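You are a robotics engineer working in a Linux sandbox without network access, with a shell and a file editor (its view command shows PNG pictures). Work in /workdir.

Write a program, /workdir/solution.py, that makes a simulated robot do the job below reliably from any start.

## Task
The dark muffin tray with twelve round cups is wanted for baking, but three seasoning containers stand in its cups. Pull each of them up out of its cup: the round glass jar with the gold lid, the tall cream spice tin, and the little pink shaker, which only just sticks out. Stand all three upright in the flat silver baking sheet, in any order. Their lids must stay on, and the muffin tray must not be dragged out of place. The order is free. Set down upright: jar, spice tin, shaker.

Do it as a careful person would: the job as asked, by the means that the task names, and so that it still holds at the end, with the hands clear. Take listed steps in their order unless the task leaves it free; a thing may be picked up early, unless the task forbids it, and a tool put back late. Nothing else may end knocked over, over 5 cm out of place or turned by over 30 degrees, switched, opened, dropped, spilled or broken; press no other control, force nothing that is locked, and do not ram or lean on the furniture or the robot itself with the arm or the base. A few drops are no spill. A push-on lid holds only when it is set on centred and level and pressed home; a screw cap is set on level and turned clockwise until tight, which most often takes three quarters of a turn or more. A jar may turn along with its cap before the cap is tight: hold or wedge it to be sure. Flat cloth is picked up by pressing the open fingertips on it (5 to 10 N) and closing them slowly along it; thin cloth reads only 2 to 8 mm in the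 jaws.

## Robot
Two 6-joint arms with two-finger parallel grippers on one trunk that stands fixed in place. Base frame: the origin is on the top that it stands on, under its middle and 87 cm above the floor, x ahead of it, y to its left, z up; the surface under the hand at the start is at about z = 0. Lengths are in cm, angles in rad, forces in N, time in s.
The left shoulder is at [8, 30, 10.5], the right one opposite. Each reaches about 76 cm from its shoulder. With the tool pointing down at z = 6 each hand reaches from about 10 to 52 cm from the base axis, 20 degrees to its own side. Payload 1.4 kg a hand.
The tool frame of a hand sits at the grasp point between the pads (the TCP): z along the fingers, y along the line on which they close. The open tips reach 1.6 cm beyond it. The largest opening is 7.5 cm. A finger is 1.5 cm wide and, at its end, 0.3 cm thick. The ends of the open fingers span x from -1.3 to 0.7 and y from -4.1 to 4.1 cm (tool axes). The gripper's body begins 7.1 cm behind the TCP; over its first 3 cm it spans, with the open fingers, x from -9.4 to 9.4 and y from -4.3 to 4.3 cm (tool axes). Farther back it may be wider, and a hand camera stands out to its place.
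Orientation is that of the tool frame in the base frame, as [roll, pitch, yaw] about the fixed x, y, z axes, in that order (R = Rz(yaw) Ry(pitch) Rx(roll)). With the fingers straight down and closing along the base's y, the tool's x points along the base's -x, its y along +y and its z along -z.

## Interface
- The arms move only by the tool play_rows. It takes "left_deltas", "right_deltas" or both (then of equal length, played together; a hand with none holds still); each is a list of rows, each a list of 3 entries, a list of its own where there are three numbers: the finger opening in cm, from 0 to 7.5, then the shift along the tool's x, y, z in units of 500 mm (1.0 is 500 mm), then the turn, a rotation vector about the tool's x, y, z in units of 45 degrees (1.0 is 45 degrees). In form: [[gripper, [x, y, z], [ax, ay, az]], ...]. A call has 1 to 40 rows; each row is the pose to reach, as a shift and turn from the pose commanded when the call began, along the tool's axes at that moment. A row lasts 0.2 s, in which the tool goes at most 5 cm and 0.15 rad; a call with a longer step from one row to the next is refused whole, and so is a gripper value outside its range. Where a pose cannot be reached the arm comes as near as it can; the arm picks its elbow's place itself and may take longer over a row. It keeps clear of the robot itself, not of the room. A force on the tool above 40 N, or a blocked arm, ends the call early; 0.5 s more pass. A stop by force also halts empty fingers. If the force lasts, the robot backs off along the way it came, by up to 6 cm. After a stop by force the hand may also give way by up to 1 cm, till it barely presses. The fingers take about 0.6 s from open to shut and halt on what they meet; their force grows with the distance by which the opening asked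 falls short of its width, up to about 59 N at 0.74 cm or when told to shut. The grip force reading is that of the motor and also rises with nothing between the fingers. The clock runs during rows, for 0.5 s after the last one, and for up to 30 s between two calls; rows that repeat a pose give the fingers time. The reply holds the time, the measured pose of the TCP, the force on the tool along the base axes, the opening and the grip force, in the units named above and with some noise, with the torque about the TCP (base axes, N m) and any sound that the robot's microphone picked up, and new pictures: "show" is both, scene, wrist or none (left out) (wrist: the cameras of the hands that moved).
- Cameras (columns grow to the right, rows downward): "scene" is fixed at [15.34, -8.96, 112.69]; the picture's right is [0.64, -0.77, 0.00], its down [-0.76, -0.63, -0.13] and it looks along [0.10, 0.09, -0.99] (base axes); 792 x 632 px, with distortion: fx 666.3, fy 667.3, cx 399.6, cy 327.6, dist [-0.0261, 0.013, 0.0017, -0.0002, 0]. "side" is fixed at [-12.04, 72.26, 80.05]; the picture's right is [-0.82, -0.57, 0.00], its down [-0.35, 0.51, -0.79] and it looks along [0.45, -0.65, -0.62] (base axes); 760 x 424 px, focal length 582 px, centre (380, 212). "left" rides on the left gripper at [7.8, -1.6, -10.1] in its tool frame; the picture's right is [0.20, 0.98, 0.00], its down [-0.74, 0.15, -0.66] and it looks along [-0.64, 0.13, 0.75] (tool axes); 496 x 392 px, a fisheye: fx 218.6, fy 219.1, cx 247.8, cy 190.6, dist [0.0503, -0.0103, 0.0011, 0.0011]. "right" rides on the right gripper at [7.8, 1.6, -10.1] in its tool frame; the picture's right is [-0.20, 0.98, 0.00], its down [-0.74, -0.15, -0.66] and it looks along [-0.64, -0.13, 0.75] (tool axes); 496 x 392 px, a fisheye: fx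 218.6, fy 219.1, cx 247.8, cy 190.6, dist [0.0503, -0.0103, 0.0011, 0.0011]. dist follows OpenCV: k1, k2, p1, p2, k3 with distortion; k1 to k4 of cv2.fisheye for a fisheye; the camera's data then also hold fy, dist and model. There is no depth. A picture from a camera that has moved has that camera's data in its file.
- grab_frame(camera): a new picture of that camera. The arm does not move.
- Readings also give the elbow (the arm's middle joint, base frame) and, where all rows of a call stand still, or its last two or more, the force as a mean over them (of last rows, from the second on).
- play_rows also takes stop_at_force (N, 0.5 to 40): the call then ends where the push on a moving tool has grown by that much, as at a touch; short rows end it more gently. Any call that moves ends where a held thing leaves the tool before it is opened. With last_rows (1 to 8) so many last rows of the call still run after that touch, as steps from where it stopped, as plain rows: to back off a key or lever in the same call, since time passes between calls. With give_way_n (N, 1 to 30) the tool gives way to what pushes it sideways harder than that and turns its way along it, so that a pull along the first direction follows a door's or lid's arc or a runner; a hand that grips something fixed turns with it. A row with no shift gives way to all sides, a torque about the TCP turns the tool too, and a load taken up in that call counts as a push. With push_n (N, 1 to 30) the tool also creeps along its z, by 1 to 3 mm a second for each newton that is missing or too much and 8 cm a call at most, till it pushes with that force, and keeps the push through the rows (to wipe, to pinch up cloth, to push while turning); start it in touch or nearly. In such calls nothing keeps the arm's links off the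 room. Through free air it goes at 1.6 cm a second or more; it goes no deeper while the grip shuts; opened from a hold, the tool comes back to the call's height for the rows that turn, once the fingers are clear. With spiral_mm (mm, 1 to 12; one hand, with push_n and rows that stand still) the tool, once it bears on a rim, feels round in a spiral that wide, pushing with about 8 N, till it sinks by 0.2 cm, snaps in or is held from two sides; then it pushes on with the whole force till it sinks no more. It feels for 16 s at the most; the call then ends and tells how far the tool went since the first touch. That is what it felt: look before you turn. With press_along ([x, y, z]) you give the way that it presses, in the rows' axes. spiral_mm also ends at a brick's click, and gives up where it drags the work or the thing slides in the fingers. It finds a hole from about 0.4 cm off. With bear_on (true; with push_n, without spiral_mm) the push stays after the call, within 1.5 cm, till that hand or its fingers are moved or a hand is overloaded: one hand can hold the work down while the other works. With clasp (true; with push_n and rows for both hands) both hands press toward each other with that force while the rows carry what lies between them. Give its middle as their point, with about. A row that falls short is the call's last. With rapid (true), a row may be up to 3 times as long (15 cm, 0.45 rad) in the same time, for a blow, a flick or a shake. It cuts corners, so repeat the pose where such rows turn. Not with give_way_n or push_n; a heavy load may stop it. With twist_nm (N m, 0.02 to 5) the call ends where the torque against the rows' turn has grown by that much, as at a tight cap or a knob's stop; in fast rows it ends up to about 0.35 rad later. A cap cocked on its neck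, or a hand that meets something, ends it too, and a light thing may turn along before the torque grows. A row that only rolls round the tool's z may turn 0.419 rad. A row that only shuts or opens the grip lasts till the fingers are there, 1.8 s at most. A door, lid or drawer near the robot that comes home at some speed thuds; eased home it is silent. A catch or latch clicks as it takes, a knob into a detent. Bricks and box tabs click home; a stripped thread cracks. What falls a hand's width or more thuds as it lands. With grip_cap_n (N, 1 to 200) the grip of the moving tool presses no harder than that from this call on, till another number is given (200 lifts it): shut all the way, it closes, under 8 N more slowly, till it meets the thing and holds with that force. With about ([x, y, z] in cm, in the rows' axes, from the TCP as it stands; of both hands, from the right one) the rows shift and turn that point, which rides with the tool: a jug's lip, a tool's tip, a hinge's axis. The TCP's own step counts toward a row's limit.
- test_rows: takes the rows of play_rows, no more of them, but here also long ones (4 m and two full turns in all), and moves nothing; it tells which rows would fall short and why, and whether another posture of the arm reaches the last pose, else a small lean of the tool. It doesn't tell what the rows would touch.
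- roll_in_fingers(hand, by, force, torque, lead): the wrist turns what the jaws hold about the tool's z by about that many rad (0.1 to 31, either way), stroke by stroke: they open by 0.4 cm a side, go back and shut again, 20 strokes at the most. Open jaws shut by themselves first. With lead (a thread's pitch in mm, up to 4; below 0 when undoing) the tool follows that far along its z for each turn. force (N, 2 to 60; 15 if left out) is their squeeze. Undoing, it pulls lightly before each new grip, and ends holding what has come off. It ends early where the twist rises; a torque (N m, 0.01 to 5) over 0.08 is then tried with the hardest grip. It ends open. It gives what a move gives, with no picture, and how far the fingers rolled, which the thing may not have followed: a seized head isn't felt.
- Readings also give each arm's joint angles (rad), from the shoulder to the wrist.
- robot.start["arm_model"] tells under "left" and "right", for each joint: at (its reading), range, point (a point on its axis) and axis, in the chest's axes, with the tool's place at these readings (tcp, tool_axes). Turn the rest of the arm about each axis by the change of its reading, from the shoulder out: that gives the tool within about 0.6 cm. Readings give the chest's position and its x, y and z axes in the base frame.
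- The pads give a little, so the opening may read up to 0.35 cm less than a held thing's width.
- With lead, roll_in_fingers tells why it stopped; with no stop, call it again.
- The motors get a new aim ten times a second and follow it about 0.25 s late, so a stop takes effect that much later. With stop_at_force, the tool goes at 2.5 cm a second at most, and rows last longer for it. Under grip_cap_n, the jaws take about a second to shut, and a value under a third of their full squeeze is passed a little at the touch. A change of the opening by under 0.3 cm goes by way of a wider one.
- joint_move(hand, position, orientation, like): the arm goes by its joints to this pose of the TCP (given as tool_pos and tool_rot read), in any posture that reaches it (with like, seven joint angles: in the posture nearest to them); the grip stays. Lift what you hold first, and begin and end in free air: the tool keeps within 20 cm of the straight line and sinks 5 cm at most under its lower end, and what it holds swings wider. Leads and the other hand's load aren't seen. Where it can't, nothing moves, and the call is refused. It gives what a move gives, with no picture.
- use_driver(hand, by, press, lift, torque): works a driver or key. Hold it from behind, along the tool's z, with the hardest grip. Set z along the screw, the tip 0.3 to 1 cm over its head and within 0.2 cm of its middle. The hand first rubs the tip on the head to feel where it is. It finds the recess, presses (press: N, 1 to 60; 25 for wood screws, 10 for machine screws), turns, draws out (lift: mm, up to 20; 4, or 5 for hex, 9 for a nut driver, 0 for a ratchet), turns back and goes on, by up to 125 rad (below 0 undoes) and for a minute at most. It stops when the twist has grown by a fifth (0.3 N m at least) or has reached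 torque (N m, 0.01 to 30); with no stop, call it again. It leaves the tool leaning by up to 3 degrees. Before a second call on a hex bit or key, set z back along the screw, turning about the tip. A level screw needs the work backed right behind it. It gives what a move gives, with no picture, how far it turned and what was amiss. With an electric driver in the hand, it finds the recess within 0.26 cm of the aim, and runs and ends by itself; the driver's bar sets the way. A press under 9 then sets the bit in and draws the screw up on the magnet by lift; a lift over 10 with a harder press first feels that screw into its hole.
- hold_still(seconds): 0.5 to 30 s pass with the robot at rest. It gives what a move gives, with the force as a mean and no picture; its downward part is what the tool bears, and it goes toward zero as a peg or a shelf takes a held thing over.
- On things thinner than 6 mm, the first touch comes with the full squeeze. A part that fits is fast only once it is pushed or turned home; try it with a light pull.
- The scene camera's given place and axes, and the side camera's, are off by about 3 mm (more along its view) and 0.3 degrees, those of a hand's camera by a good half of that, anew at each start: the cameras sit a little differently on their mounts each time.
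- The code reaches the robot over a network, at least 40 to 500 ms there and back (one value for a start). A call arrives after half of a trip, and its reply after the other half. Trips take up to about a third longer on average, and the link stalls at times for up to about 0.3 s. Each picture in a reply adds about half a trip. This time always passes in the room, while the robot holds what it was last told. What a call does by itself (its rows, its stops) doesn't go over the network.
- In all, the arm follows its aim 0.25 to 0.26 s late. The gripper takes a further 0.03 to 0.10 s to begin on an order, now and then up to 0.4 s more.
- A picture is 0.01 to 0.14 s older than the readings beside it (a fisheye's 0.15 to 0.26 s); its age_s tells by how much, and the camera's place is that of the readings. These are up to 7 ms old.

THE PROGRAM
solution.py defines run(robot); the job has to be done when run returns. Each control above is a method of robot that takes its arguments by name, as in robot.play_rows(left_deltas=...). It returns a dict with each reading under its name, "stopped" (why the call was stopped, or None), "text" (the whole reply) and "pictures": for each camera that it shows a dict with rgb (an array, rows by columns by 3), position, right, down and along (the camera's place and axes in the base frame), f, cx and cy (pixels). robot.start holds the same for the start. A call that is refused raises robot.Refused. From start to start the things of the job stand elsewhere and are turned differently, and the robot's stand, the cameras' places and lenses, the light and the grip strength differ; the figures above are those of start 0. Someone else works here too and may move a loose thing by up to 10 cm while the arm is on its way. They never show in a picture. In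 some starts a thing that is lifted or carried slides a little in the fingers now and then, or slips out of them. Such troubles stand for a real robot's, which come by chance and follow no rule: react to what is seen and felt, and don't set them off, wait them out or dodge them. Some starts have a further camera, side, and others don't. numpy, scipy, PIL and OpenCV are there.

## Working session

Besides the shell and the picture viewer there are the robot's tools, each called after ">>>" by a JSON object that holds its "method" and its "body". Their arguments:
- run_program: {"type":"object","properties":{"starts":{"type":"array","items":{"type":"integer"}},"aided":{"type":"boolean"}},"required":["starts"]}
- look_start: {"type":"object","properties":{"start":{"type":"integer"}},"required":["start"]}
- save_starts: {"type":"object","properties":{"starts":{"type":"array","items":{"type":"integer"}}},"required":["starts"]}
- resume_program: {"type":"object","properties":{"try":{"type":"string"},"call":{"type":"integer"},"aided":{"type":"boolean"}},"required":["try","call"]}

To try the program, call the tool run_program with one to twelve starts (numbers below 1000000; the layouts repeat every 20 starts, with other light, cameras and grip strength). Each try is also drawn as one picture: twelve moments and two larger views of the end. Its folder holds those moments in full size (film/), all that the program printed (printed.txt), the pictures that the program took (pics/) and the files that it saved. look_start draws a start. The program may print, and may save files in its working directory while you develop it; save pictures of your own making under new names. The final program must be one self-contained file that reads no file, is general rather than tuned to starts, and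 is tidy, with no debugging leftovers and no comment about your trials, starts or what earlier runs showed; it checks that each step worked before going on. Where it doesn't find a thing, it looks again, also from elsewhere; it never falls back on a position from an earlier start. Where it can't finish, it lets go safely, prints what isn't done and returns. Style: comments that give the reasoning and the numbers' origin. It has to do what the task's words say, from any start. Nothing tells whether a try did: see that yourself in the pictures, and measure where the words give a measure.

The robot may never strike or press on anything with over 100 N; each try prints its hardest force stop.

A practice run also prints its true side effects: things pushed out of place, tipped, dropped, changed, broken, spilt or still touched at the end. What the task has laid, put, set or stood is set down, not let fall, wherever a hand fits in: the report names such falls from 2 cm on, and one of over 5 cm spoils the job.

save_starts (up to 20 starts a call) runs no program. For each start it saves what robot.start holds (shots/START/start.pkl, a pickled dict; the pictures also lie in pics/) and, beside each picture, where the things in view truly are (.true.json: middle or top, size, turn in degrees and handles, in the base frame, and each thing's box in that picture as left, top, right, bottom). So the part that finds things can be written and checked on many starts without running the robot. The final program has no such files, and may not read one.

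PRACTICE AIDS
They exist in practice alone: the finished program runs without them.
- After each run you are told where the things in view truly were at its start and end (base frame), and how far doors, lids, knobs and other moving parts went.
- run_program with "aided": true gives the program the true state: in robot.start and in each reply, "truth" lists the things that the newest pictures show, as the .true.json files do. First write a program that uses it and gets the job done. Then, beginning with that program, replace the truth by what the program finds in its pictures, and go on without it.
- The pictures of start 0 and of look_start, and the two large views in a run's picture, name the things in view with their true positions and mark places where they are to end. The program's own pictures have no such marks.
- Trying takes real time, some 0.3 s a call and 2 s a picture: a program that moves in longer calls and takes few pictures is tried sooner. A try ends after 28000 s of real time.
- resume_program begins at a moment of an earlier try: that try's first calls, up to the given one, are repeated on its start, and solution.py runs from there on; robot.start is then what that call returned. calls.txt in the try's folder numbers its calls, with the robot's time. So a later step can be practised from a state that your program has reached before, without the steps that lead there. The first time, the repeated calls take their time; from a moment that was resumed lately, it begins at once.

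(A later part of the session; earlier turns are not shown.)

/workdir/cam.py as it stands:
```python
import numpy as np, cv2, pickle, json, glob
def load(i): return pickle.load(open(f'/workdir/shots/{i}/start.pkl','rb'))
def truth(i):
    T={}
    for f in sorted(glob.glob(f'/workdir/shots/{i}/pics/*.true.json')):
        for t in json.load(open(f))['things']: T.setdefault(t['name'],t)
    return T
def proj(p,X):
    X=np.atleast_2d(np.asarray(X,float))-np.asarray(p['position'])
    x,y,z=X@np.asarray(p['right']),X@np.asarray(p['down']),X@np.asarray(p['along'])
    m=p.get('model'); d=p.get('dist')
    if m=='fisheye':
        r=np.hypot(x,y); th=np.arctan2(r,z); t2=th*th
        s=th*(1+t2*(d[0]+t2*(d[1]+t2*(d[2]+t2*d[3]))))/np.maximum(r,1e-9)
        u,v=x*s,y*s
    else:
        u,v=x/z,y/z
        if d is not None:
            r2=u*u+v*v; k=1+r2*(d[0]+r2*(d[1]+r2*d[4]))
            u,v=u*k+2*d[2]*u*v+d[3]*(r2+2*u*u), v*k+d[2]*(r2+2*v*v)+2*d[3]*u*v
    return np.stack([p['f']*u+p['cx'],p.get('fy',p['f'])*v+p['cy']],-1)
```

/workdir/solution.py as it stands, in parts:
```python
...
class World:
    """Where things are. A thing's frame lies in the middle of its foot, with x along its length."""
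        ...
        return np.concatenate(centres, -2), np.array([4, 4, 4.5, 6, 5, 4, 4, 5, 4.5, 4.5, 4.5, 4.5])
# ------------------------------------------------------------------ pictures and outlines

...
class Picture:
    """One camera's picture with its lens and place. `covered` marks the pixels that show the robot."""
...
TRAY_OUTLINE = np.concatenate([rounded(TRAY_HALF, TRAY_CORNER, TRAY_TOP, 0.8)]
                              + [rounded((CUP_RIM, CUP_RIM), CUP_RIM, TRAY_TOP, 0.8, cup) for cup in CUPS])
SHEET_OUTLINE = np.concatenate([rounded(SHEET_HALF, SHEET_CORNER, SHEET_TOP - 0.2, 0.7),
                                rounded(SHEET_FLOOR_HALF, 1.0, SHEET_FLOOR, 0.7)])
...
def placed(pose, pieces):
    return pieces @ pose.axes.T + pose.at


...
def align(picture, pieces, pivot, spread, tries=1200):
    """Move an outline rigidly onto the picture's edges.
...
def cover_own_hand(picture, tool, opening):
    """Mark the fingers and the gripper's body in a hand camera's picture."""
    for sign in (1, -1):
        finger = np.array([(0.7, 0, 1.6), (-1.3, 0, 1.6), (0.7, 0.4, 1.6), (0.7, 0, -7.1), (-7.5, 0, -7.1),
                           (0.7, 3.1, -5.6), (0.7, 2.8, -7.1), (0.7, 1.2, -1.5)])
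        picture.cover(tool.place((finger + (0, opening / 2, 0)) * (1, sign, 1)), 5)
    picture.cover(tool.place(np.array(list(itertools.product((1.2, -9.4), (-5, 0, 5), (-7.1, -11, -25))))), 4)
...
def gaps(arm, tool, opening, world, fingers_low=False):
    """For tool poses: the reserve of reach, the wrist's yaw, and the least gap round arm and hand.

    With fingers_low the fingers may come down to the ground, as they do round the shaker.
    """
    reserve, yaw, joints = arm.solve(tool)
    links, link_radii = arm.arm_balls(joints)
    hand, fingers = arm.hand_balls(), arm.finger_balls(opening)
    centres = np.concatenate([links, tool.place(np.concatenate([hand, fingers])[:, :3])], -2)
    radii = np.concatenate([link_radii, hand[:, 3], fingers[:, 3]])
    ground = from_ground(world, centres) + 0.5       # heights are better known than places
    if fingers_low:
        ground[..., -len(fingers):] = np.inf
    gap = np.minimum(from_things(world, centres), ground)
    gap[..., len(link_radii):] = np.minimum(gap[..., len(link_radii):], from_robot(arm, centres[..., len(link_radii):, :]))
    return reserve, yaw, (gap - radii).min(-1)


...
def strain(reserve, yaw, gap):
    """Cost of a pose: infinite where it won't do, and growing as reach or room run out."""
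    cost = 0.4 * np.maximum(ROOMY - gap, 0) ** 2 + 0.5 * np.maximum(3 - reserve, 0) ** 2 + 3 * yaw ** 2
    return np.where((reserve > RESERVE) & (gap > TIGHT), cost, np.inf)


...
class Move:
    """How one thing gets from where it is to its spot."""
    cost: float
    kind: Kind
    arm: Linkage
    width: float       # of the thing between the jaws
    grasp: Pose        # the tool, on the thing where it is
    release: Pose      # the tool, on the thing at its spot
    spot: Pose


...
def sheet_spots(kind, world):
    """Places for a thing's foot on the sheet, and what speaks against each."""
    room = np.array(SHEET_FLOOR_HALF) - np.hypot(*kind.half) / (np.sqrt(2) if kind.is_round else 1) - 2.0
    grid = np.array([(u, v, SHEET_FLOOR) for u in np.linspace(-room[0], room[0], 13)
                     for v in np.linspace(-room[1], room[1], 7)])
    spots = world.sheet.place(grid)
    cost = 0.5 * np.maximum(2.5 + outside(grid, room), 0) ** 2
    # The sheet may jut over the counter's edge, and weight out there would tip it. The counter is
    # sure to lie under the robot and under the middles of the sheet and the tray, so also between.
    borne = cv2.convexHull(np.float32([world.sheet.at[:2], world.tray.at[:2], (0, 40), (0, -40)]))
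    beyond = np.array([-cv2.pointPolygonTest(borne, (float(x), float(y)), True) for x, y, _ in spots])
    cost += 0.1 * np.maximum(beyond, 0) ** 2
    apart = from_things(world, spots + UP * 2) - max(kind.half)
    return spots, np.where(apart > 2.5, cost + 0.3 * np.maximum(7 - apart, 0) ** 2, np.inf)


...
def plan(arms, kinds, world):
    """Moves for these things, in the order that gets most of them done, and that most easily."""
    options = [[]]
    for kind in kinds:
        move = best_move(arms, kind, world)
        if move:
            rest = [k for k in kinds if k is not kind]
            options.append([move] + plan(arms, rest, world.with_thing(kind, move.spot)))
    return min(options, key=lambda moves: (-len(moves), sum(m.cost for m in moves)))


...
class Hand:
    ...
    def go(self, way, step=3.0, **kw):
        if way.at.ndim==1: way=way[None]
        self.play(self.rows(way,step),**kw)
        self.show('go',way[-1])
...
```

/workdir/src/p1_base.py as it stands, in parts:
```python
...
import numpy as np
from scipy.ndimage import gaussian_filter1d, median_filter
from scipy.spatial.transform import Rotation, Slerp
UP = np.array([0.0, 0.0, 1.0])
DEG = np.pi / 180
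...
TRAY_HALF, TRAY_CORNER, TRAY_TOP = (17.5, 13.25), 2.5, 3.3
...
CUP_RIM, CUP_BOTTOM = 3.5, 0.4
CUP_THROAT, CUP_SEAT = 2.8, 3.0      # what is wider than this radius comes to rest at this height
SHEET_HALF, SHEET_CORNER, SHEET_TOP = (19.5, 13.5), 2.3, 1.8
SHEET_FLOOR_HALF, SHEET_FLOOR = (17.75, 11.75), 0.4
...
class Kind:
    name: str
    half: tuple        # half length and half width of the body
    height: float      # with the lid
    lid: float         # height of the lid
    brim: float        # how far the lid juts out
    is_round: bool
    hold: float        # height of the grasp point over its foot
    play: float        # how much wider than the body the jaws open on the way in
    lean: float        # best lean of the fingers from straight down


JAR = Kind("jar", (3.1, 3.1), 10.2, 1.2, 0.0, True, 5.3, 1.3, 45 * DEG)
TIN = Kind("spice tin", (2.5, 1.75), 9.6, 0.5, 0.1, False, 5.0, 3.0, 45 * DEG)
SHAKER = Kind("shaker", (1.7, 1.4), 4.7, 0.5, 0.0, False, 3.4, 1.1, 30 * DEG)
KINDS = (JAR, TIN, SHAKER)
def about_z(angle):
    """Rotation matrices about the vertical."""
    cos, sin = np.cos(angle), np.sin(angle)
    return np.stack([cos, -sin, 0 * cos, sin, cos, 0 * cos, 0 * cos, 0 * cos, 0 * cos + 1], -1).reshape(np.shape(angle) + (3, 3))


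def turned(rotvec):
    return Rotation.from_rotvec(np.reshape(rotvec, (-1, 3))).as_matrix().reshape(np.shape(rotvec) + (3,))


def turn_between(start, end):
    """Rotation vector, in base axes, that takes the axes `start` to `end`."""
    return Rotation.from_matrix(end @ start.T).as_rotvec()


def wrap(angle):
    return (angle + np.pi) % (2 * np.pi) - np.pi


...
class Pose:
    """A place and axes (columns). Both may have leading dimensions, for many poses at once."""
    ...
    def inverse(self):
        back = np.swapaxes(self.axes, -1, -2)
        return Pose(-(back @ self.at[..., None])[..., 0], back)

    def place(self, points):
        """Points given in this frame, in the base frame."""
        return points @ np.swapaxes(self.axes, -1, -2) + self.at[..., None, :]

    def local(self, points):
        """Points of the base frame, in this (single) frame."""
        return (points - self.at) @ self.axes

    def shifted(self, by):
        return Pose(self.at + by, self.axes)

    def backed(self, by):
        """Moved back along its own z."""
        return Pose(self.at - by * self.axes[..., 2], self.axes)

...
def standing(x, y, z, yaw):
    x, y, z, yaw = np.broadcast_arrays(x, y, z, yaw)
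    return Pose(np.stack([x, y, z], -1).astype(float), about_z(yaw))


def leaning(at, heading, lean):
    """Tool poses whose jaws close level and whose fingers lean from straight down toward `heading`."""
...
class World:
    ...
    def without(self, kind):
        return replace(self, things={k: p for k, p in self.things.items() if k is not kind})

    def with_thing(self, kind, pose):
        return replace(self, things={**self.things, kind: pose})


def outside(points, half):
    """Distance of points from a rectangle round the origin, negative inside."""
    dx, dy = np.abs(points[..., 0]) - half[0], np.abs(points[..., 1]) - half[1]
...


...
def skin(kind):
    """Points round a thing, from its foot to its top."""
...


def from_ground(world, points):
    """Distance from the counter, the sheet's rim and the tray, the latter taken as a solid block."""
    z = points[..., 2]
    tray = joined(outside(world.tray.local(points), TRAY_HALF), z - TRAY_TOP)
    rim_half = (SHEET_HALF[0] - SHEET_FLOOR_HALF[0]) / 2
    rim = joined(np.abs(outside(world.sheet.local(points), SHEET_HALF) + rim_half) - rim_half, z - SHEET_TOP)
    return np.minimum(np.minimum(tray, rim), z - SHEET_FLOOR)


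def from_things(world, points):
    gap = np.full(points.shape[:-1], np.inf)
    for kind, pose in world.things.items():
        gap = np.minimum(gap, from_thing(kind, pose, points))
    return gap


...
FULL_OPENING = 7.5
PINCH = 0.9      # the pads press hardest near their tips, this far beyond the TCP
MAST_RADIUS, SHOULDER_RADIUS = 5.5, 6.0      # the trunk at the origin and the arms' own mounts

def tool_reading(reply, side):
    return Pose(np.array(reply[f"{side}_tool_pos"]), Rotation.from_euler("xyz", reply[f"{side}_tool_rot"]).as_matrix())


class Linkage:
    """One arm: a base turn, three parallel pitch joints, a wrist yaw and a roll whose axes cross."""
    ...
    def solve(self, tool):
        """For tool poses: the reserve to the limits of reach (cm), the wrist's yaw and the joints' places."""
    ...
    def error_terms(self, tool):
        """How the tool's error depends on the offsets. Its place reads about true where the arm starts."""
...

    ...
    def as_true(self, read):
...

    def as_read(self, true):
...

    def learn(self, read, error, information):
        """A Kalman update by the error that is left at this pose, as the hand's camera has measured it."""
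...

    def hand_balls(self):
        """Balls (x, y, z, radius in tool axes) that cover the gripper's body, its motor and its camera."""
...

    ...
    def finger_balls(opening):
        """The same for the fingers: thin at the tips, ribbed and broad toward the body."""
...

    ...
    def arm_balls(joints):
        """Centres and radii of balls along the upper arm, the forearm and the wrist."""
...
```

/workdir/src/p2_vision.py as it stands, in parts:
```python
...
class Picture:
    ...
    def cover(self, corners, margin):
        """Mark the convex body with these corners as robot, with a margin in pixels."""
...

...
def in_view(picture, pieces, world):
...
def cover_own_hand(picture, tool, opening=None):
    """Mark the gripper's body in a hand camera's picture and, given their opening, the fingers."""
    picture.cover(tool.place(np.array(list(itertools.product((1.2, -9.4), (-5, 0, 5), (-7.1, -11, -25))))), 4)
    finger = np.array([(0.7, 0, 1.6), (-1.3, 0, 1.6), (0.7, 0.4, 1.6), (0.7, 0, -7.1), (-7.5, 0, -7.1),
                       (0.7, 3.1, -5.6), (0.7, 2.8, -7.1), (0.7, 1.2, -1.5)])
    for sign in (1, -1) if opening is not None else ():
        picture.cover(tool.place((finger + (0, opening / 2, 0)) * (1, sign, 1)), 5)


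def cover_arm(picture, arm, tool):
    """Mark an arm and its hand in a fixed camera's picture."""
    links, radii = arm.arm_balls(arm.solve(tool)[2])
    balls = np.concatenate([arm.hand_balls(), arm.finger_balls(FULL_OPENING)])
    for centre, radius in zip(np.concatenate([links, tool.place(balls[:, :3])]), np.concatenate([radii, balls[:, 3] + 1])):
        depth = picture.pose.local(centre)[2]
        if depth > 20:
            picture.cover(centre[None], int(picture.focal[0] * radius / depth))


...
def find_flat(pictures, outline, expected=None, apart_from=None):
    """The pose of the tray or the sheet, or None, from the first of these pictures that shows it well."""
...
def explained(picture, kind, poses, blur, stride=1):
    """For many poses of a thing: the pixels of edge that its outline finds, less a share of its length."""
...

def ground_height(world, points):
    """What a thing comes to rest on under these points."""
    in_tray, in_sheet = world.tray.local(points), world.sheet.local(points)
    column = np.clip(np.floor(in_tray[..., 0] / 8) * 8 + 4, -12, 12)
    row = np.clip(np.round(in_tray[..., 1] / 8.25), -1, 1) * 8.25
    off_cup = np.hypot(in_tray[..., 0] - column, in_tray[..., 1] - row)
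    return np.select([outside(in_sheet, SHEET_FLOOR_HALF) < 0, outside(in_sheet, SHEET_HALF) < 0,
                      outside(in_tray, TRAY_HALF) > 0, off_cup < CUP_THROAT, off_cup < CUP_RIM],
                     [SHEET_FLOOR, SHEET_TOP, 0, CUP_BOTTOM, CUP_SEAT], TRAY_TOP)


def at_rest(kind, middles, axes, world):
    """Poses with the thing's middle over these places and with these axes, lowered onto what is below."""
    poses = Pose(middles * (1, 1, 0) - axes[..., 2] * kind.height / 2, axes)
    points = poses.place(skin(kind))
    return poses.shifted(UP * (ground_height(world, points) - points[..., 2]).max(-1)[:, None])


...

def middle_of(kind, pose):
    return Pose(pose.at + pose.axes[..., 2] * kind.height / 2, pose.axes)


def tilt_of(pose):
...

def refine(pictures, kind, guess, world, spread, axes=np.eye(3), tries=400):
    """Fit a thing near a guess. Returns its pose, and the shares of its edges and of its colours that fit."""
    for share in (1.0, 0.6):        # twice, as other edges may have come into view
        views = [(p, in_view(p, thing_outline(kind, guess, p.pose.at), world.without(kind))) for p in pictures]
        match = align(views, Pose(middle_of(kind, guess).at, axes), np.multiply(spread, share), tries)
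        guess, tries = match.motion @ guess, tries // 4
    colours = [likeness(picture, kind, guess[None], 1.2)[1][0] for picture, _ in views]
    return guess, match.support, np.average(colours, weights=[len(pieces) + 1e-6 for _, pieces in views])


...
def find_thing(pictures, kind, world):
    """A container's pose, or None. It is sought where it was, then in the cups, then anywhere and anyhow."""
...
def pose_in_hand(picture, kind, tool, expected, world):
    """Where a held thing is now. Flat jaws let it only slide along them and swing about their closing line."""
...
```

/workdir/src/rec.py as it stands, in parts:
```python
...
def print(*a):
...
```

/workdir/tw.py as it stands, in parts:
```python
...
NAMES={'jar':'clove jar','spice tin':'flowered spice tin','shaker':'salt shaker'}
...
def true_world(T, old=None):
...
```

```bash
cd /workdir; python3 - <<'EOF'
s=open('src/p1_base.py').read()
s=s.replace("from scipy.ndimage import gaussian_filter1d, median_filter","from scipy.ndimage import gaussian_filter1d, maximum_filter1d, median_filter, uniform_filter1d")
s=s.replace("    hold: float        # height of the grasp point over its foot\n","    hold: float        # the pads pinch it this high over its foot: a little over its weight's middle\n")
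s=s.replace("True, 5.3, 1.3, 45 * DEG)","True, 5.0, 1.3, 45 * DEG)").replace("False, 5.0, 3.0, 45 * DEG)","False, 5.3, 3.0, 45 * DEG)").replace("False, 3.4, 1.1, 30 * DEG)","False, 2.7, 1.1, 30 * DEG)")
v=open('src/p2_vision.py').read()
a=v.index('def ground_height'); b=v.index('def at_rest')
v=v[:a]+v[b:]
a=v.index('def middle_of'); b=v.index('def refine')
mid=v[a:b]; v=v[:a]+v[b:]
s=s.replace('def from_things(world, points):','''def ground_height(world, points, throat=CUP_THROAT):
    """What a thing comes to rest on under these points."""
    in_tray, in_sheet = world.tray.local(points), world.sheet.local(points)
    column = np.clip(np.floor(in_tray[..., 0] / 8) * 8 + 4, -12, 12)
    row = np.clip(np.round(in_tray[..., 1] / 8.25), -1, 1) * 8.25
    off_cup = np.hypot(in_tray[..., 0] - column, in_tray[..., 1] - row)
    return np.select([outside(in_sheet, SHEET_FLOOR_HALF) < 0, outside(in_sheet, SHEET_HALF) < 0,
                      outside(in_tray, TRAY_HALF) > 0, off_cup < throat, off_cup < CUP_RIM],
                     [SHEET_FLOOR, SHEET_TOP, 0, CUP_BOTTOM, CUP_SEAT], TRAY_TOP)


def from_things(world, points):''')
s=s.replace('def from_ground(world, points):',mid+'def from_ground(world, points):')
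open('src/p1_base.py','w').write(s); open('src/p2_vision.py','w').write(v)
EOF
cat > src/p3_plan.py <<'EOF'
# ------------------------------------------------------------------ planning

RESERVE = 0.7        # of reach, kept for the corrections that the hand's camera will ask for
TIGHT = 0.8          # least gap to anything that is not to be touched
ROOMY = 4.0          # gaps under this count against a plan
LOOK_BACK = 10.0     # the hand looks at a thing from this far back, with its tips still clear of it
CLEARANCE = 3.0      # under a carried thing: room to slide a little, but no height to fall from
STANDS = 20 * DEG    # a thing that leans more than this has toppled


def gaps(arm, tool, opening, world, fingers_low=False):
    """For tool poses: the reserve of reach, the wrist's yaw, and the least gap round arm and hand.

    With fingers_low the fingers may come close to the ground, and into a cup as they do round the shaker.
    """
    reserve, yaw, joints = arm.solve(arm.as_read(tool))
    links, link_radii = arm.arm_balls(joints)
    hand, fingers = arm.hand_balls(), arm.finger_balls(opening)
    centres = np.concatenate([links, tool.place(np.concatenate([hand, fingers])[:, :3])], -2)
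    radii = np.concatenate([link_radii, hand[:, 3], fingers[:, 3]])
    ground = from_ground(world, centres) + 0.5       # heights are better known than places
    if fingers_low:
        corners = tool.place(finger_corners(opening).reshape(-1, 3))
        clear = (corners[..., 2] - ground_height(world, corners, CUP_RIM)).min(-1) > 0.3
        ground[..., -len(fingers):] = np.where(clear, np.inf, 0)[..., None]
    gap = np.minimum(from_things(world, centres), ground)
    gap[..., len(link_radii):] = np.minimum(gap[..., len(link_radii):], from_robot(arm, centres[..., len(link_radii):, :]))
    return reserve, yaw, (gap - radii).min(-1)


def from_robot(arm, points):
    mast = np.hypot(points[..., 0], points[..., 1]) - MAST_RADIUS
    mount = np.hypot(points[..., 0] - arm.base[0], np.abs(points[..., 1]) - abs(arm.base[1])) - SHOULDER_RADIUS
    return np.minimum(mast, mount)


def strain(reserve, yaw, gap=ROOMY):
    """Cost of a pose: infinite where it won't do, and growing as reach or room run out."""
    cost = 0.4 * np.maximum(ROOMY - gap, 0) ** 2 + 0.5 * np.maximum(3 - reserve, 0) ** 2 + 3 * yaw ** 2
    return np.where((reserve > RESERVE) & (gap > TIGHT), cost, np.inf)


def lift_needed(world, points):
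    """How far a load with these points has to rise to be carried clear of the tray and the sheet's rim."""
    top = np.where(outside(world.tray.local(points), TRAY_HALF) < 2, TRAY_TOP, SHEET_TOP)
    return np.maximum(top + CLEARANCE - points[..., 2], 0).max(-1)


def lifted(kind, pose, world):
    return pose.shifted(UP * lift_needed(world, pose.place(skin(kind)))[..., None])


def station_cost(arm, kind, poses, grips, opening, world):
    """Cost of holding a thing in these poses, of coming or leaving along the fingers, and of lifting it."""
    tool = poses @ grips
    stations = [tool, tool.backed(LOOK_BACK / 2), tool.backed(LOOK_BACK), lifted(kind, poses, world) @ grips]
    return np.max([strain(*gaps(arm, station, opening, world, fingers_low=True)) for station in stations], 0)


def arc(arm, start, goal, share, bulges):
    """Tool poses at shares of the way round the arm's base; a row for each outward bulge in the middle."""
    swing = share * wrap(arm.bearing(goal.at) - arm.bearing(start.at))
    bearing = arm.bearing(start.at) + swing
    distance = (arm.distance(start.at) * (1 - share) + arm.distance(goal.at) * share
                + np.outer(bulges, np.sin(np.pi * share)))
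    at = np.stack([arm.base[0] + distance * np.cos(bearing), arm.base[1] + distance * np.sin(bearing),
                   0 * distance + start.at[2] * (1 - share) + goal.at[2] * share], -1)
    # The hand swings round with the arm; only what is left of its turn is spread over the way.
    rest = turn_between(start.axes, about_z(-swing[-1]) @ goal.axes)
    return Pose(at, np.broadcast_to(about_z(swing) @ turned(share[:, None] * rest) @ start.axes, at.shape + (3,)))


def route(arm, start, goal, opening, world, load=None):
    """The cost of the lowest and shortest roomy way between two tool poses, and that way or None.

    `load` is the points of a held thing, in tool axes.
    """
    share = np.linspace(0, 1, 41)
    ways = arc(arm, start, goal, np.clip((share - 0.06) / 0.88, 0, 1), (0, -5, 5, -10, 10, -16, -24))
    if load is not None:
        needed = ways.at[..., 2] + lift_needed(world, ways.place(load))
        needed = np.where(needed > ways.at[..., 2], needed, 0)
        smooth = uniform_filter1d(maximum_filter1d(np.maximum(needed, ways.at[..., 2].min()), 5), 5, mode="nearest")
        ways.at[:, 1:-1, 2] = np.maximum(ways.at[..., 2], smooth)[:, 1:-1]
    best_cost, best = np.inf, None
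    for rise, ramp in [(0, 1), *itertools.product((2, 4, 7, 10, 14), (0.06, 0.3))]:
        rise_cost = rise * (0.3 if load is None else 1.0)
        if rise_cost + 0.1 * np.linalg.norm(goal.at - start.at) >= best_cost:
            break
        raised = np.clip(np.minimum(share, 1 - share) / ramp, 0, 1)
        way = ways.shifted(UP * (raised * np.maximum(min(start.at[2], goal.at[2]) + rise - ways.at[..., 2], 0))[..., None])
        reserve, _, gap = gaps(arm, way, opening, world)
        if load is not None:
            points = way.place(load)
            gap = np.minimum(gap, np.minimum(from_things(world, points), from_robot(arm, points)).min(-1))
        cost = (0.1 * np.linalg.norm(np.diff(way.at, axis=1), axis=2).sum(1) + rise_cost
                + 1.5 * np.maximum(ROOMY - gap.min(1), 0) ** 2 + 2 * np.mean(np.maximum(ROOMY - gap, 0) ** 2, 1))
        # A way may begin in a tight place, as long as it gets no tighter.
        cost[(reserve.min(1) < min(RESERVE / 2, reserve[0, 0] - 0.1)) | (gap.min(1) < min(TIGHT, gap[0, 0] - 0.1))] = np.inf
        if cost.min() < best_cost:
            best_cost, best = cost.min(), way[cost.argmin()]
    return best_cost, best


@dataclass
class Move:
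    """How one thing gets from where it is to its spot."""
    cost: float
    kind: Kind
    arm: Linkage
    width: float       # of the thing between the jaws
    grip: Pose         # the tool, in the thing's frame
    spot: Pose = None  # the thing, set down

    @property
    def opening(self):
        return min(self.width + self.kind.play, FULL_OPENING)

    @property
    def load(self):
        return self.grip.inverse().place(skin(self.kind))


def grasps(arm, kind, world):
    """Ways for this arm to take hold of a thing, the easiest first, as moves that have no spot yet.

    The jaws close across the thing's axis. On a standing thing the fingers lean outward: pointing
    straight down, a hand reaches neither far nor high enough. A toppled thing is taken aslant from its
    lid's end, so that the hand comes from above both while it lies and once it stands.
    """
    pose = world.things[kind]
    # Pinched on its axis, a box has no cause to swing. The round jar needs the middle of the pads.
    depth = 0.0 if kind.is_round else PINCH
    if tilt_of(pose) < STANDS:
        rows = [(lean * DEG, kind.hold, depth) for lean in range(20, 61, 5)]
    else:
        rows = itertools.product(np.r_[-70:-19:10, 20:71:10] * DEG, (kind.hold, 0.68 * kind.height), (depth, depth + 0.7))
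    lean, hold, back = np.array(list(rows)).T
    heading = np.arange(0, 360, 15 if kind.is_round else 90) * DEG
    widths = 2 * np.where(np.abs(np.cos(heading)) > 0.5, kind.half[1], kind.half[0])
    grips = leaning(UP * hold[:, None, None], heading, lean[:, None]).backed(back[:, None, None])
    # The narrow way round leaves the jaws more play and gives the pads the broad faces.
    cost = (12 * (np.abs(lean) - kind.lean) ** 2 + np.abs(hold - kind.hold) + 3 * (back - depth))[:, None] + 1.5 * (widths - widths.min())
    for width in set(widths):
        opening = min(width + kind.play, FULL_OPENING)
        cost[:, widths == width] += station_cost(arm, kind, pose, grips[:, widths == width], opening, world.without(kind))
    moves = [Move(cost[row, column], kind, arm, widths[column], grips[row, column])
             for row, column in enumerate(cost.argmin(1)) if np.isfinite(cost[row, column])]
    return sorted(moves, key=lambda move: move.cost)


def sheet_spots(kind, world):
    """Places for a thing's foot on the sheet, and what speaks against each."""
    room = np.array(SHEET_FLOOR_HALF) - np.hypot(*kind.half) / (np.sqrt(2) if kind.is_round else 1) - 2.0
    grid = np.array([(u, v, SHEET_FLOOR) for u in np.linspace(-room[0], room[0], 13)
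                     for v in np.linspace(-room[1], room[1], 7)])
    spots = world.sheet.place(grid)
    cost = 0.5 * np.maximum(2.5 + outside(grid, room), 0) ** 2
    # The sheet may jut over the counter's edge, and weight out there would tip it. The counter is
    # sure to lie under the robot and under the middles of the sheet and the tray, so also between.
    borne = cv2.convexHull(np.float32([world.sheet.at[:2], world.tray.at[:2], (0, 40), (0, -40)]))
    beyond = np.array([-cv2.pointPolygonTest(borne, (float(x), float(y)), True) for x, y, _ in spots])
    cost += 0.1 * np.maximum(beyond, 0) ** 2
    apart = from_things(world, spots + UP * 2) - max(kind.half)
    return spots, np.where(apart > 2.5, cost + 0.3 * np.maximum(7 - apart, 0) ** 2, np.inf)


def releases(move, start, world, count=4):
    """The move with each of the few best spots to stand its thing on, coming from the place `start`."""
    spots, spot_cost = sheet_spots(move.kind, world)
    pointing = np.arctan2(move.grip.axes[1, 2], move.grip.axes[0, 2])
    yaws = move.arm.bearing(spots)[:, None] - pointing + np.arange(0, 360, 15) * DEG
    poses = standing(*spots.T[..., None], yaws)
    cost = (spot_cost + 0.1 * np.linalg.norm(spots - start, axis=1))[:, None] + 0 * yaws
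    # Reach alone is quick to tell, so only the best by that get the full check.
    quick = cost + strain(*move.arm.solve(poses @ move.grip)[:2])
    picks = np.unravel_index(np.argsort(quick, axis=None)[:250], quick.shape)
    poses = poses[picks]
    cost = cost[picks] + station_cost(move.arm, move.kind, poses, move.grip, min(move.opening + 1, FULL_OPENING), world)
    found = []
    while len(found) < count and np.isfinite(cost.min()):
        found.append(replace(move, cost=move.cost + cost.min(), spot=poses[cost.argmin()]))
        cost[np.linalg.norm(poses.at - found[-1].spot.at, axis=1) < 5] = np.inf
    return found


def carry_route(move, start, world):
    """The cost of carrying the thing from the tool pose `start` to over its spot, and the way."""
    return route(move.arm, start, lifted(move.kind, move.spot, world) @ move.grip, move.width, world, move.load)


def with_best_route(moves, pose, world, tries=6):
    """Of these moves for a thing at `pose`, the easiest once the way between is counted too, or None."""
    best = None
    for move in sorted(moves, key=lambda move: move.cost):
        if best and (move.cost >= best.cost or tries <= 0):
            break
        cost = carry_route(move, lifted(move.kind, pose, world) @ move.grip, world)[0]
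        cost += move.cost - 0.1 * np.linalg.norm(move.spot.at - pose.at)      # the distance was in it already
        if cost < (best.cost if best else np.inf):
            best = replace(move, cost=cost)
        tries -= 1
    return best


def best_move(arms, kind, world):
    """The easiest way for one arm to stand a thing on the sheet, or None."""
    pose, others, moves = world.things[kind], world.without(kind), []
    for grasp in sorted((grasp for arm in arms for grasp in grasps(arm, kind, world)), key=lambda move: move.cost):
        if len(moves) >= 16:
            break
        moves += releases(grasp, pose.at, others)
    return with_best_route(moves, pose, others)


def plan(arms, kinds, world):
    """Moves for these things, in the order that gets most of them done, and that most easily."""
    options = [[]]
    for kind in kinds:
        move = best_move(arms, kind, world)
        if move:
            rest = [k for k in kinds if k is not kind]
            options.append([move] + plan(arms, rest, world.with_thing(kind, move.spot)))
    return min(options, key=lambda moves: (-len(moves), sum(m.cost for m in moves)))
EOF
python3 - <<'EOF'
s=open('/workdir/src/p1_base.py').read()
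s=s.replace('''def tool_reading(''','''def finger_corners(opening):
    """The corners of each finger, in tool axes."""
    one = np.array([(0.7, 0, 1.6), (-1.3, 0, 1.6), (0.7, 0.3, 1.6), (-1.3, 0.3, 1.6), (0.7, 1.2, -1.5), (0.7, 3.1, -5.6),
                    (0.7, 2.8, -7.1), (0.7, 0, -7.1), (-7.5, 0, -7.1)]) + (0, opening / 2, 0)
    return np.array([one, one * (1, -1, 1)])


def tool_reading(''')
open('/workdir/src/p1_base.py','w').write(s)
v=open('/workdir/src/p2_vision.py').read()
a=v.index('    finger = np.array([(0.7, 0, 1.6)'); b=v.index('def cover_arm')
v=v[:a]+'''    for finger in finger_corners(opening) if opening is not None else ():
        picture.cover(tool.place(finger), 5)


'''+v[b:]
open('/workdir/src/p2_vision.py','w').write(v)
EOF
cat > t_plan.py <<'EOF'
from lib import *
for i in range(20):
    s=load(i); w=true_world(truth(i)); arms=[Linkage(h,s) for h in ('left','right')]
    t=time.time(); P=plan(arms,KINDS,w); t=time.time()-t
    o=[]
    for m in P:
        k=m.kind; g=w.things[k]@m.grip; z=g.axes[:,2]; a=lifted(k,w.things[k],w)@m.grip
        c,r=carry_route(m,a,w.without(k))
        o.append('%s %s c%.0f/%.0f ln%.0f w%.1f %s h%.0f'%(k.name[:3],m.arm.side[0],m.cost,c,np.arccos(-z[2])/DEG,m.width,np.round(w.sheet.local(m.spot.at)[:2]).astype(int),(r@m.grip.inverse()).at[:,2].max()))
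        w=w.with_thing(k,m.spot)
    print(i,'%.0fs'%t,' | '.join(o))
EOF
python3 t_plan.py
```

```text
0 3s sha l c4/3 ln30 w3.4 [-9 -5] h6 | spi l c9/5 ln50 w5.0 [0 0] h6 | jar l c7/4 ln34 w6.2 [-11   4] h6
1 3s sha l c4/3 ln30 w3.4 [ 2 -5] h6 | jar l c5/4 ln34 w6.2 [-11  -4] h6 | spi l c16/6 ln55 w3.5 [2 4] h6
2 3s spi l c5/3 ln35 w3.5 [-11  -4] h6 | jar r c6/4 ln37 w6.2 [0 2] h6 | sha l c9/2 ln35 w2.8 [-11   5] h6
3 3s jar l c6/6 ln39 w6.2 [-4  0] h6 | spi r c9/3 ln40 w3.5 [-13   7] h6 | sha l c14/7 ln20 w2.8 [ 5 -5] h6
4 3s jar l c5/4 ln34 w6.2 [-6 -4] h6 | sha l c6/3 ln20 w2.8 [2 3] h6 | spi r c10/4 ln45 w3.5 [ 4 -7] h6
5 2s sha l c4/3 ln35 w3.4 [-7 -5] h6 | spi r c9/4 ln30 w3.5 [ 2 -4] h6 | jar l c7/5 ln44 w6.2 [-11   4] h6
6 3s sha l c4/2 ln30 w3.4 [ 0 -5] h6 | jar r c4/3 ln43 w6.2 [-11  -4] h6 | spi r c13/4 ln55 w3.5 [ 8 -4] h6
7 3s sha l c4/3 ln30 w3.4 [ 0 -5] h6 | jar l c6/5 ln29 w6.2 [-11   0] h6 | spi r c13/4 ln45 w3.5 [ 8 -4] h6
8 3s sha l c4/2 ln30 w3.4 [0 5] h6 | jar r c4/3 ln48 w6.2 [11  4] h6 | spi l c19/8 ln60 w3.5 [-2 -4] h7
9 3s sha r c4/3 ln30 w2.8 [0 5] h6 | spi l c9/5 ln40 w3.5 [-11   4] h6 | jar r c11/5 ln37 w6.2 [ 4 -4] h6
10 3s spi l c5/4 ln30 w3.5 [11  4] h6 | jar l c9/6 ln22 w6.2 [-2  0] h6 | sha l c7/3 ln30 w2.8 [14 -8] h6
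11 2s jar l c3/3 ln44 w6.2 [-2 -4] h6 | sha r c5/4 ln30 w2.8 [-11   3] h6 | spi r c9/4 ln45 w3.5 [-13  -7] h6
12 3s jar r c3/3 ln42 w6.2 [-6 -4] h6 | sha l c5/3 ln20 w2.8 [2 3] h6 | spi r c10/3 ln45 w3.5 [ 4 -7] h6
13 2s sha l c4/2 ln40 w3.4 [11  5] h6 | spi r c6/4 ln25 w3.5 [0 2] h6 | jar l c9/5 ln50 w6.2 [ 8 -4] h6
14 3s sha l c4/3 ln30 w3.4 [ 2 -5] h6 | jar l c6/5 ln34 w6.2 [-11  -4] h6 | spi r c13/4 ln45 w3.5 [13 -7] h6
15 2s sha l c4/3 ln35 w3.4 [11  5] h6 | jar l c6/4 ln39 w6.2 [11 -4] h6 | spi r c9/6 ln45 w3.5 [0 2] h6
16 3s jar r c3/3 ln37 w6.2 [11 -4] h6 | sha l c5/4 ln20 w2.8 [0 0] h6 | spi r c9/3 ln40 w3.5 [13  7] h6
17 3s sha l c3/2 ln30 w2.8 [11 -5] h6 | jar r c4/4 ln42 w6.2 [0 0] h6 | spi r c12/7 ln30 w5.0 [11  4] h6
18 4s sha l c4/2 ln30 w3.4 [-9 -5] h6 | jar l c5/5 ln49 w6.2 [2 0] h6 | spi r c11/10 ln45 w3.5 [-11   4] h9
19 3s sha l c4/2 ln35 w3.4 [2 5] h6 | jar l c5/4 ln34 w6.2 [11 -2] h6 | spi r c8/5 ln45 w3.5 [-4 -2] h6
```

```bash
cd /workdir; sed -i 's/+ 1.5 \* (widths - widths.min())/+ 3 * (widths - widths.min())/' src/p3_plan.py
cat > src/p4_act.py <<'EOF'
# ------------------------------------------------------------------ moving a hand

GRIP = 25.0          # holds the jar with a good margin, and neither dents a tin nor lifts its lid
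BRISK, STEADY, GENTLE = 3.5, 2.5, 1.0      # cm a row: empty in the open, carrying, and close to things


class Trouble(Exception):
    """A step did not turn out as planned."""


class Hand:
    def __init__(self, robot, side):
        self.robot, self.side, self.reply = robot, side, robot.start
        self.arm = Linkage(side, robot.start)
        self.order = FULL_OPENING      # what the jaws are told
        self.has_looked = False

    @property
    def read(self):
        return tool_reading(self.reply, self.side)

    @property
    def pose(self):
        return self.arm.as_true(self.read)

    @property
    def opening(self):
        return self.reply[f"{self.side}_opening"]

    def play(self, goals, **options):
        """A row for each goal, given as it should read. The rows count from where the tool was last
        told to be, so taking them from where it is makes up for the sag of the soft joints."""
        steps = self.read.inverse() @ goals
        turns = Rotation.from_matrix(steps.axes).as_rotvec() / (45 * DEG)
        rows = [[float(self.order), (shift / 50).tolist(), turn.tolist()] for shift, turn in zip(steps.at, turns)]
        try:
            self.reply = self.robot.play_rows(**{f"{self.side}_deltas": rows}, **options)
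        except self.robot.Refused as refusal:
            raise Trouble(f"a move was refused: {refusal}")
        dev_step(self, goals[-1])  # DEV
        if self.reply["stopped"]:
            raise Trouble(f"the {self.side} hand was stopped: {self.reply['stopped']}")

    def follow(self, way, pace):
        """Go to a pose, or along many, easing in and out."""
        now = self.pose
        at = np.concatenate([[now.at], way.at.reshape(-1, 3)])
        axes = Rotation.from_matrix(np.concatenate([[now.axes], way.axes.reshape(-1, 3, 3)]))
        # A row may go 5 cm or turn 0.15 rad, so a radian counts as 35 cm.
        lengths = np.maximum(np.linalg.norm(np.diff(at, axis=0), axis=1), 35 * (axes[:-1].inv() * axes[1:]).magnitude())
        run = np.concatenate([[0], np.cumsum(lengths + 1e-6)])
        share = np.linspace(0, 1, int(1.4 * run[-1] / pace) + 3)[1:]
        marks = np.minimum(share - 0.4 * np.sin(2 * np.pi * share) / (2 * np.pi), 1) * run[-1]
        goals = self.arm.as_read(Pose(np.stack([np.interp(marks, run, at[:, k]) for k in range(3)], -1),
                                      Slerp(run, axes)(marks).as_matrix()))
        for first in range(0, len(marks), 40):
            self.play(goals[first:first + 40])
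        if np.linalg.norm(self.pose.at - at[-1]) > 3:
            raise Trouble(f"the {self.side} hand fell short of its goal")

    def shift(self, by):
        """A small step, with a row of rest after it."""
        self.play(self.read[None][[0, 0, 0]].shifted(np.outer((0.5, 1, 1), by)))

    def set_jaws(self, opening):
        self.order = opening
        self.play(self.read[None][[0] * 6], grip_cap_n=GRIP)

    def picture(self, mask_fingers=True):
        picture = Picture(self.robot.grab_frame(camera=self.side)["pictures"][self.side])
        cover_own_hand(picture, self.read, self.opening if mask_fingers else None)
        picture.pose = self.pose @ self.read.inverse() @ picture.pose
        return picture

    def look(self, world):
        """A picture whose place is put right by the tray or the sheet in it. The arm learns from that too."""
        picture, before = self.picture(), self.pose
        terms = self.arm.error_terms(self.read)
        spread = np.sqrt(np.diag(terms @ self.arm.doubt @ terms.T)) + (0.2, 0.2, 0.2, 0.01, 0.01, 0.01)
        # The tray's sharp cups tell far more than the sheet's rolled rim.
        for pose, outline, trust in ((world.tray, TRAY_OUTLINE, 1.0), (world.sheet, SHEET_OUTLINE, 0.02)):
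            pieces = in_view(picture, placed(pose, outline), world)
            match = align([(picture, pieces)], Pose(before.at, np.eye(3)), spread)
            dev('look', len(pieces), '%.2f' % match.support, np.round(match.motion.inverse().place(before.at[None])[0] - before.at, 2), np.round(turn_between(np.eye(3), match.motion.axes) / DEG, 1))  # DEV
            if len(pieces) > 80 and match.support > 0.58:
                true = match.motion.inverse() @ before
                self.arm.learn(self.read, np.append(true.at - before.at, turn_between(before.axes, true.axes)),
                               trust * match.information)
                picture.pose, self.has_looked = self.pose @ before.inverse() @ picture.pose, True
                return picture
        raise Trouble(f"the {self.side} hand does not see the tray where it was")


def out_from(arm, bearing, distance, z, lean):
    """Tool poses at a bearing and a distance from the arm's base, leaning outward."""
    bearing, distance, z = np.broadcast_arrays(bearing, distance, z)
    return leaning(np.stack([arm.base[0] + distance * np.cos(bearing), arm.base[1] + distance * np.sin(bearing), z], -1), bearing, lean)


# ------------------------------------------------------------------ the job

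def is_done(kind, world):
    """Whether a thing stands upright, wholly on the sheet's floor."""
    pose = world.things[kind]
    return tilt_of(pose) < 8 * DEG and outside(world.sheet.local(pose.place(skin(kind)[:8])), SHEET_FLOOR_HALF).max() < 0.3


class Job:
    def __init__(self, robot):
        self.robot = robot
        self.hands = {side: Hand(robot, side) for side in ("left", "right")}
        self.world = None
        self.unseen = set(KINDS)

    # -------------------------------------------------------------- looking

    def fixed_picture(self, camera="scene"):
        picture = Picture(self.robot.grab_frame(camera=camera)["pictures"][camera])
        for hand in self.hands.values():
            cover_arm(picture, hand.arm, hand.pose)
        return picture

    def follow_flats(self, pictures):
        """Find the tray and the sheet anew, and move what stands on them along. Tells how far they went."""
        old = self.world
        tray = find_flat(pictures, TRAY_OUTLINE, old and old.tray)
        sheet = find_flat(pictures, SHEET_OUTLINE, old and old.sheet, tray)
        if not (tray and sheet):
            raise Trouble(f"the {'baking sheet' if tray else 'muffin tray'} is not to be seen")
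        self.world, farthest = World(tray, sheet, dict(old.things) if old else {}), 0.0
        for before, now, half in ((old.tray, tray, TRAY_HALF), (old.sheet, sheet, SHEET_HALF)) if old else ():
            corners = np.array([(*half, 0), (-half[0], -half[1], 0)])
            farthest = max(farthest, np.linalg.norm(now.place(corners) - before.place(corners), axis=1).max())
            for kind, pose in old.things.items():
                if outside(before.local(pose.at), half) < 0:
                    self.world.things[kind] = now @ before.inverse() @ pose
        return farthest

    def survey(self):
        scene = self.fixed_picture()
        self.follow_flats([scene])
        for kind in KINDS:
            pose = find_thing([scene], kind, self.world)
            self.unseen = self.unseen - {kind} if pose else self.unseen | {kind}
            if pose:
                self.world.things[kind] = pose
        dev_world(self)  # DEV

    def overlook(self, hand, place):
        """Bring the hand to where its camera looks down on a place from a safe height."""
        arm = hand.arm
        distance, lean = (grid.ravel() for grid in np.meshgrid(np.arange(20, 47, 2), np.arange(15, 46, 5) * DEG))
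        poses = out_from(arm, np.clip(arm.bearing(place), -80 * DEG, 80 * DEG), distance, 22.0, lean)
        reserve, yaw, gap = gaps(arm, poses, FULL_OPENING, self.world)
        cost = strain(reserve - 2, yaw, gap - 2) + 0.1 * np.abs(arm.distance(place) - 15 - distance) + 5 * lean
        self.travel(hand, poses[cost.argmin()])

    # -------------------------------------------------------------- moving

    def travel(self, hand, goal):
        way = route(hand.arm, hand.pose, goal, FULL_OPENING, self.world)[1]
        if way is None:
            raise Trouble(f"the {hand.side} hand has no free way")
        hand.follow(way, BRISK)

    def park(self, hand):
        """Swing an arm out to its side, high over the containers and out of the scene camera's way."""
        arm = hand.arm
        goal = out_from(arm, arm.sign * 80 * DEG, 28.0, 24.0, 40 * DEG)
        way = route(arm, hand.pose, goal, FULL_OPENING, self.world)[1] if self.world else None
        if way is None:
            raised = out_from(arm, arm.bearing(hand.pose.at), min(arm.distance(hand.pose.at), 45), 24.0, 40 * DEG)
            way = arc(arm, raised, goal, np.linspace(0, 1, 20), [0])[0]
        hand.follow(way, BRISK)

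    def take(self, hand, move):
        """Close in on a thing, looking twice on the way, and grip it."""
        kind, things = move.kind, self.world.things
        hand.order = move.opening
        dev_tag('pre')  # DEV
        self.travel(hand, (things[kind] @ move.grip).backed(LOOK_BACK))
        scene = self.fixed_picture()
        if self.follow_flats([scene]) > 1.0:
            raise Trouble("the tray or the sheet has been moved")
        for back in (5.5, 1.0):
            picture = hand.look(self.world)
            pose, support, _ = refine([scene, picture], kind, self.world.things[kind], self.world, (0.3, 0.3, 0.1, 0.03, 0.03, 0.06))
            dev('thing', '%.2f' % support, '%d' % explained(picture, kind, pose[None], 0.8)[0], dev_error(self, kind, pose))  # DEV
            if support < 0.4:
                raise Trouble(f"the {kind.name} is not where it was")
            self.world.things[kind] = pose
            dev_tag('mid' if back > 2 else 'in')  # DEV
            hand.follow((pose @ move.grip).backed(back), 1.5 if back > 2 else GENTLE)
        hand.follow(pose @ move.grip, GENTLE / 2)
        dev_tag('grip')  # DEV
        hand.set_jaws(0)
        # The pads give, so the opening reads up to 0.35 cm less than the width.
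        if not -0.5 < hand.opening - move.width < 0.4:
            raise Trouble(f"the jaws closed to {hand.opening:.1f} cm on the {kind.name}")

    def holds(self, hand):
        return hand.order == 0 and hand.opening > 1.5

    def check_hold(self, hand, move):
        """The move with the grip as it now is, for the thing may have slid or swung in the fingers."""
        if not self.holds(hand):
            raise Trouble(f"the {move.kind.name} has slipped out")
        tool = hand.pose
        pose = pose_in_hand(hand.picture(mask_fingers=False), move.kind, tool, tool @ move.grip.inverse(), self.world)
        self.world.things[move.kind] = pose
        dev('held', np.round(pose.inverse().place(tool.at[None])[0], 1), 'tilt %d' % (tilt_of(pose) / DEG), dev_error(self, move.kind, pose))  # DEV
        return replace(move, grip=pose.inverse() @ tool)

    def lift(self, hand, move):
        """Raise the held thing straight up till it is clear of the tray."""
        for _ in range(3):
            rise = lift_needed(self.world, hand.pose.place(move.load))
            if rise > 0.7:
                hand.follow(hand.pose.shifted(UP * rise), GENTLE)
            move = self.check_hold(hand, move)
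            if lift_needed(self.world, hand.pose.place(move.load)) < 1.0:
                break
        return move

    def spot_anew(self, hand, move):
        """The move with a spot that suits the grip and the sheet as they now are."""
        others, pose = self.world.without(move.kind), hand.pose @ move.grip.inverse()
        found = with_best_route(releases(replace(move, cost=0), pose.at, others), pose, others)
        if not found:
            raise Trouble(f"there is no way to stand the {move.kind.name} on the sheet")
        return found

    def carry(self, hand, move):
        """Take the held thing to just over its spot, and see that the sheet is still there."""
        for _ in range(4):
            others = self.world.without(move.kind)
            way = carry_route(move, hand.pose, others)[1]
            if way is None or np.isinf(station_cost(hand.arm, move.kind, move.spot, move.grip, move.opening, others)):
                move = self.spot_anew(hand, move)
                way = carry_route(move, hand.pose, others)[1]
            hand.follow(way, STEADY)
            before, move = move.grip, self.check_hold(hand, move)
            if self.follow_flats([self.fixed_picture()]) > 1.0:
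                move = self.spot_anew(hand, move)
            elif np.linalg.norm(turn_between(before.axes, move.grip.axes)) < 10 * DEG:
                return move
        raise Trouble(f"the {move.kind.name} does not come to rest over its spot")

    def lower(self, hand, move):
        """Lower the held thing in small steps till it bears on what is below."""
        hand.follow((move.spot @ move.grip).shifted(UP * 1.4), GENTLE)
        # Friction swamps the force reading, but the soft arm stalls at a few newtons: that shows the touch.
        step, heights = 0.4, [hand.pose.at[2]]
        while len(heights) < 3 or heights[-3] - heights[-1] > 0.85 * step:
            if len(heights) > 14 or not self.holds(hand):
                raise Trouble(f"the {move.kind.name} does not touch down")
            hand.shift(-UP * step)
            heights.append(hand.pose.at[2])

    def stand(self, hand, move):
        """Carry the held thing to the sheet and bring it down, so that it would stay if let go."""
        dev_tag('lift')  # DEV
        move = self.lift(hand, move)
        dev_tag('carry')  # DEV
        move = self.carry(hand, move)
        dev_tag('down')  # DEV
        self.lower(hand, move)
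        move = self.check_hold(hand, move)
        pose = self.world.things[move.kind]
        if tilt_of(pose) > 14 * DEG or pose.at[2] > move.spot.at[2] + 1.5:
            raise Trouble(f"the {move.kind.name} has come down askew")
        self.world.things[move.kind] = standing(*pose.at[:2], move.spot.at[2], pose.yaw)

    def withdraw(self, hand, move):
        """Open the jaws and back away along the fingers."""
        dev_tag('back')  # DEV
        hand.set_jaws(min(move.opening + 0.5, FULL_OPENING))
        hand.follow(hand.pose.backed(LOOK_BACK), 1.5)

    def transfer(self, move):
        hand = self.hands[move.arm.side]
        dev('==', move.kind.name, hand.side, 'lean %d' % (np.arccos(-(self.world.things[move.kind] @ move.grip).axes[2, 2]) / DEG), 'w', move.width)  # DEV
        try:
            self.take(hand, move)
            for tries_left in (2, 1, 0):
                try:
                    self.stand(hand, move)
                    break
                except Trouble as trouble:
                    if not (tries_left and self.holds(hand)):
                        raise
                    print(f"Trying again: {trouble}.")
        except Trouble as trouble:
            print(f"Trying again: {trouble}.")
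        if hand.order == 0 or np.linalg.norm(hand.pose.at - (self.world.things[move.kind] @ move.grip).at) < LOOK_BACK - 2:
            self.withdraw(hand, move)
        dev_tag('park')  # DEV
        self.park(hand)

    def left_to_do(self):
        return [kind for kind in KINDS if kind in self.unseen or not is_done(kind, self.world)]

    def work(self):
        dev_tag('park')  # DEV
        for hand in self.hands.values():
            self.park(hand)
        for _ in range(10):
            dev_tag('survey')  # DEV
            self.survey()
            while True:
                moves = plan([hand.arm for hand in self.hands.values()], [k for k in self.left_to_do() if k not in self.unseen], self.world)
                if not moves:
                    return
                hand = self.hands[moves[0].arm.side]
                if hand.has_looked:
                    break
                dev_tag('over')  # DEV
                self.overlook(hand, self.world.tray.at)
                hand.look(self.world)
                self.park(hand)
            self.transfer(moves[0])


def run(robot):
    robot = dev_begin(robot)  # DEV
    job = Job(robot)
    try:
        job.work()
    except Trouble as trouble:
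        print(f"Giving up: {trouble}.")
    except Exception:  # DEV
        dev_crash()  # DEV
    for kind in job.left_to_do():
        print(f"Not done: the {kind.name} does not stand on the baking sheet.")
    dev_end(job)  # DEV
EOF
cat > src/dev.py <<'EOF'
import pickle as _pickle, traceback as _tb, builtins as _b, time as _time
class Recorder:
    def __init__(s, robot):
        s._r=robot; s.start=robot.start; s.Refused=robot.Refused; s.log=[('start',{},s.pack(robot.start),'start')]; s.truth={}; s.tag=''; s.note(robot.start)
    def note(s,r):
        for t in r.get('truth',[]) or []: s.truth[t['name']]=t
    def pack(s,r):
        r=dict(r); r['pictures']={k:{**p,'rgb':cv2.imencode('.png',np.asarray(p['rgb']))[1]} for k,p in r.get('pictures',{}).items()}
        return r
    def __getattr__(s,name):
        f=getattr(s._r,name)
        def call(**kw):
            r=f(**kw); s.note(r); s.log.append((name,kw,s.pack(r),s.tag)); return r
        return call
_R=None
def dev_begin(robot):
    global _R; np.set_printoptions(suppress=True,linewidth=200); _R=Recorder(robot); return _R
def dev(*a):
    with open('detail.txt','a') as f: _b.print('%3d %-6s'%(len(_R.log)-1,_R.tag),*a,file=f)
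def print(*a):
    dev('!!',*a); _b.print(*a)
def dev_tag(t): _R.tag=t
def dev_crash(): print(_tb.format_exc())
def dev_step(h,goal):
    r=h.reply; s=h.side
    dev(s[0],'t%.0f'%r['clock'],np.round(h.pose.at,1),'err',np.round(h.read.at-goal.at,2),'%.1f'%(np.linalg.norm(turn_between(goal.axes,h.read.axes))/DEG),'F',r[s+'_contact_force'],'op',r[s+'_opening'],'g',r[s+'_gripper_force'],r['stopped'] or '',r.get('sound','') or '')
def dev_error(job,k,p):
    if NAMES[k.name] not in _R.truth: return ''
    tw=true_world(_R.truth); t=tw.things[k]; off=job.world.tray.at-tw.tray.at
    return 'TRUE d%s ang %d (tilt %d)'%(np.round(middle_of(k,p).at-middle_of(k,t).at-off,1),np.arccos(np.clip(p.axes[:,2]@t.axes[:,2],-1,1))/DEG,tilt_of(t)/DEG)
def dev_world(job):
    w=job.world; dev('tray',np.round(w.tray.at[:2],1),'sheet',np.round(w.sheet.at[:2],1),'%d'%(w.sheet.yaw/DEG))
    for k,p in w.things.items(): dev('  ',k.name,'UNSEEN' if k in job.unseen else '',np.round(p.at,1),'tilt %d'%(tilt_of(p)/DEG),dev_error(job,k,p))
def dev_end(job):
    _pickle.dump(_R.log,open('log.pkl','wb'))
EOF
cat > build.sh <<'EOF'
#!/bin/bash
# build.sh dev|final
cd /workdir
if [ "$1" = final ]; then for f in src/p?_*.py; do grep -v '# DEV$' $f; echo; echo; done | sed -e :a -e '/^\n*$/{$d;N;ba' -e '}' > solution.py
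else for f in src/p?_*.py tw.py src/dev.py $2; do cat $f; echo; echo; done > solution.py; fi
python3 -c "import ast;ast.parse(open('solution.py').read())" && wc -l solution.py
EOF
chmod +x build.sh; ./build.sh dev; rm -rf runs/002_start0; du -sh runs; df -h /workdir | tail -1
```

```text
1457 solution.py
498M	runs
/dev/vda        252G  2.0G   80G   3% /
```

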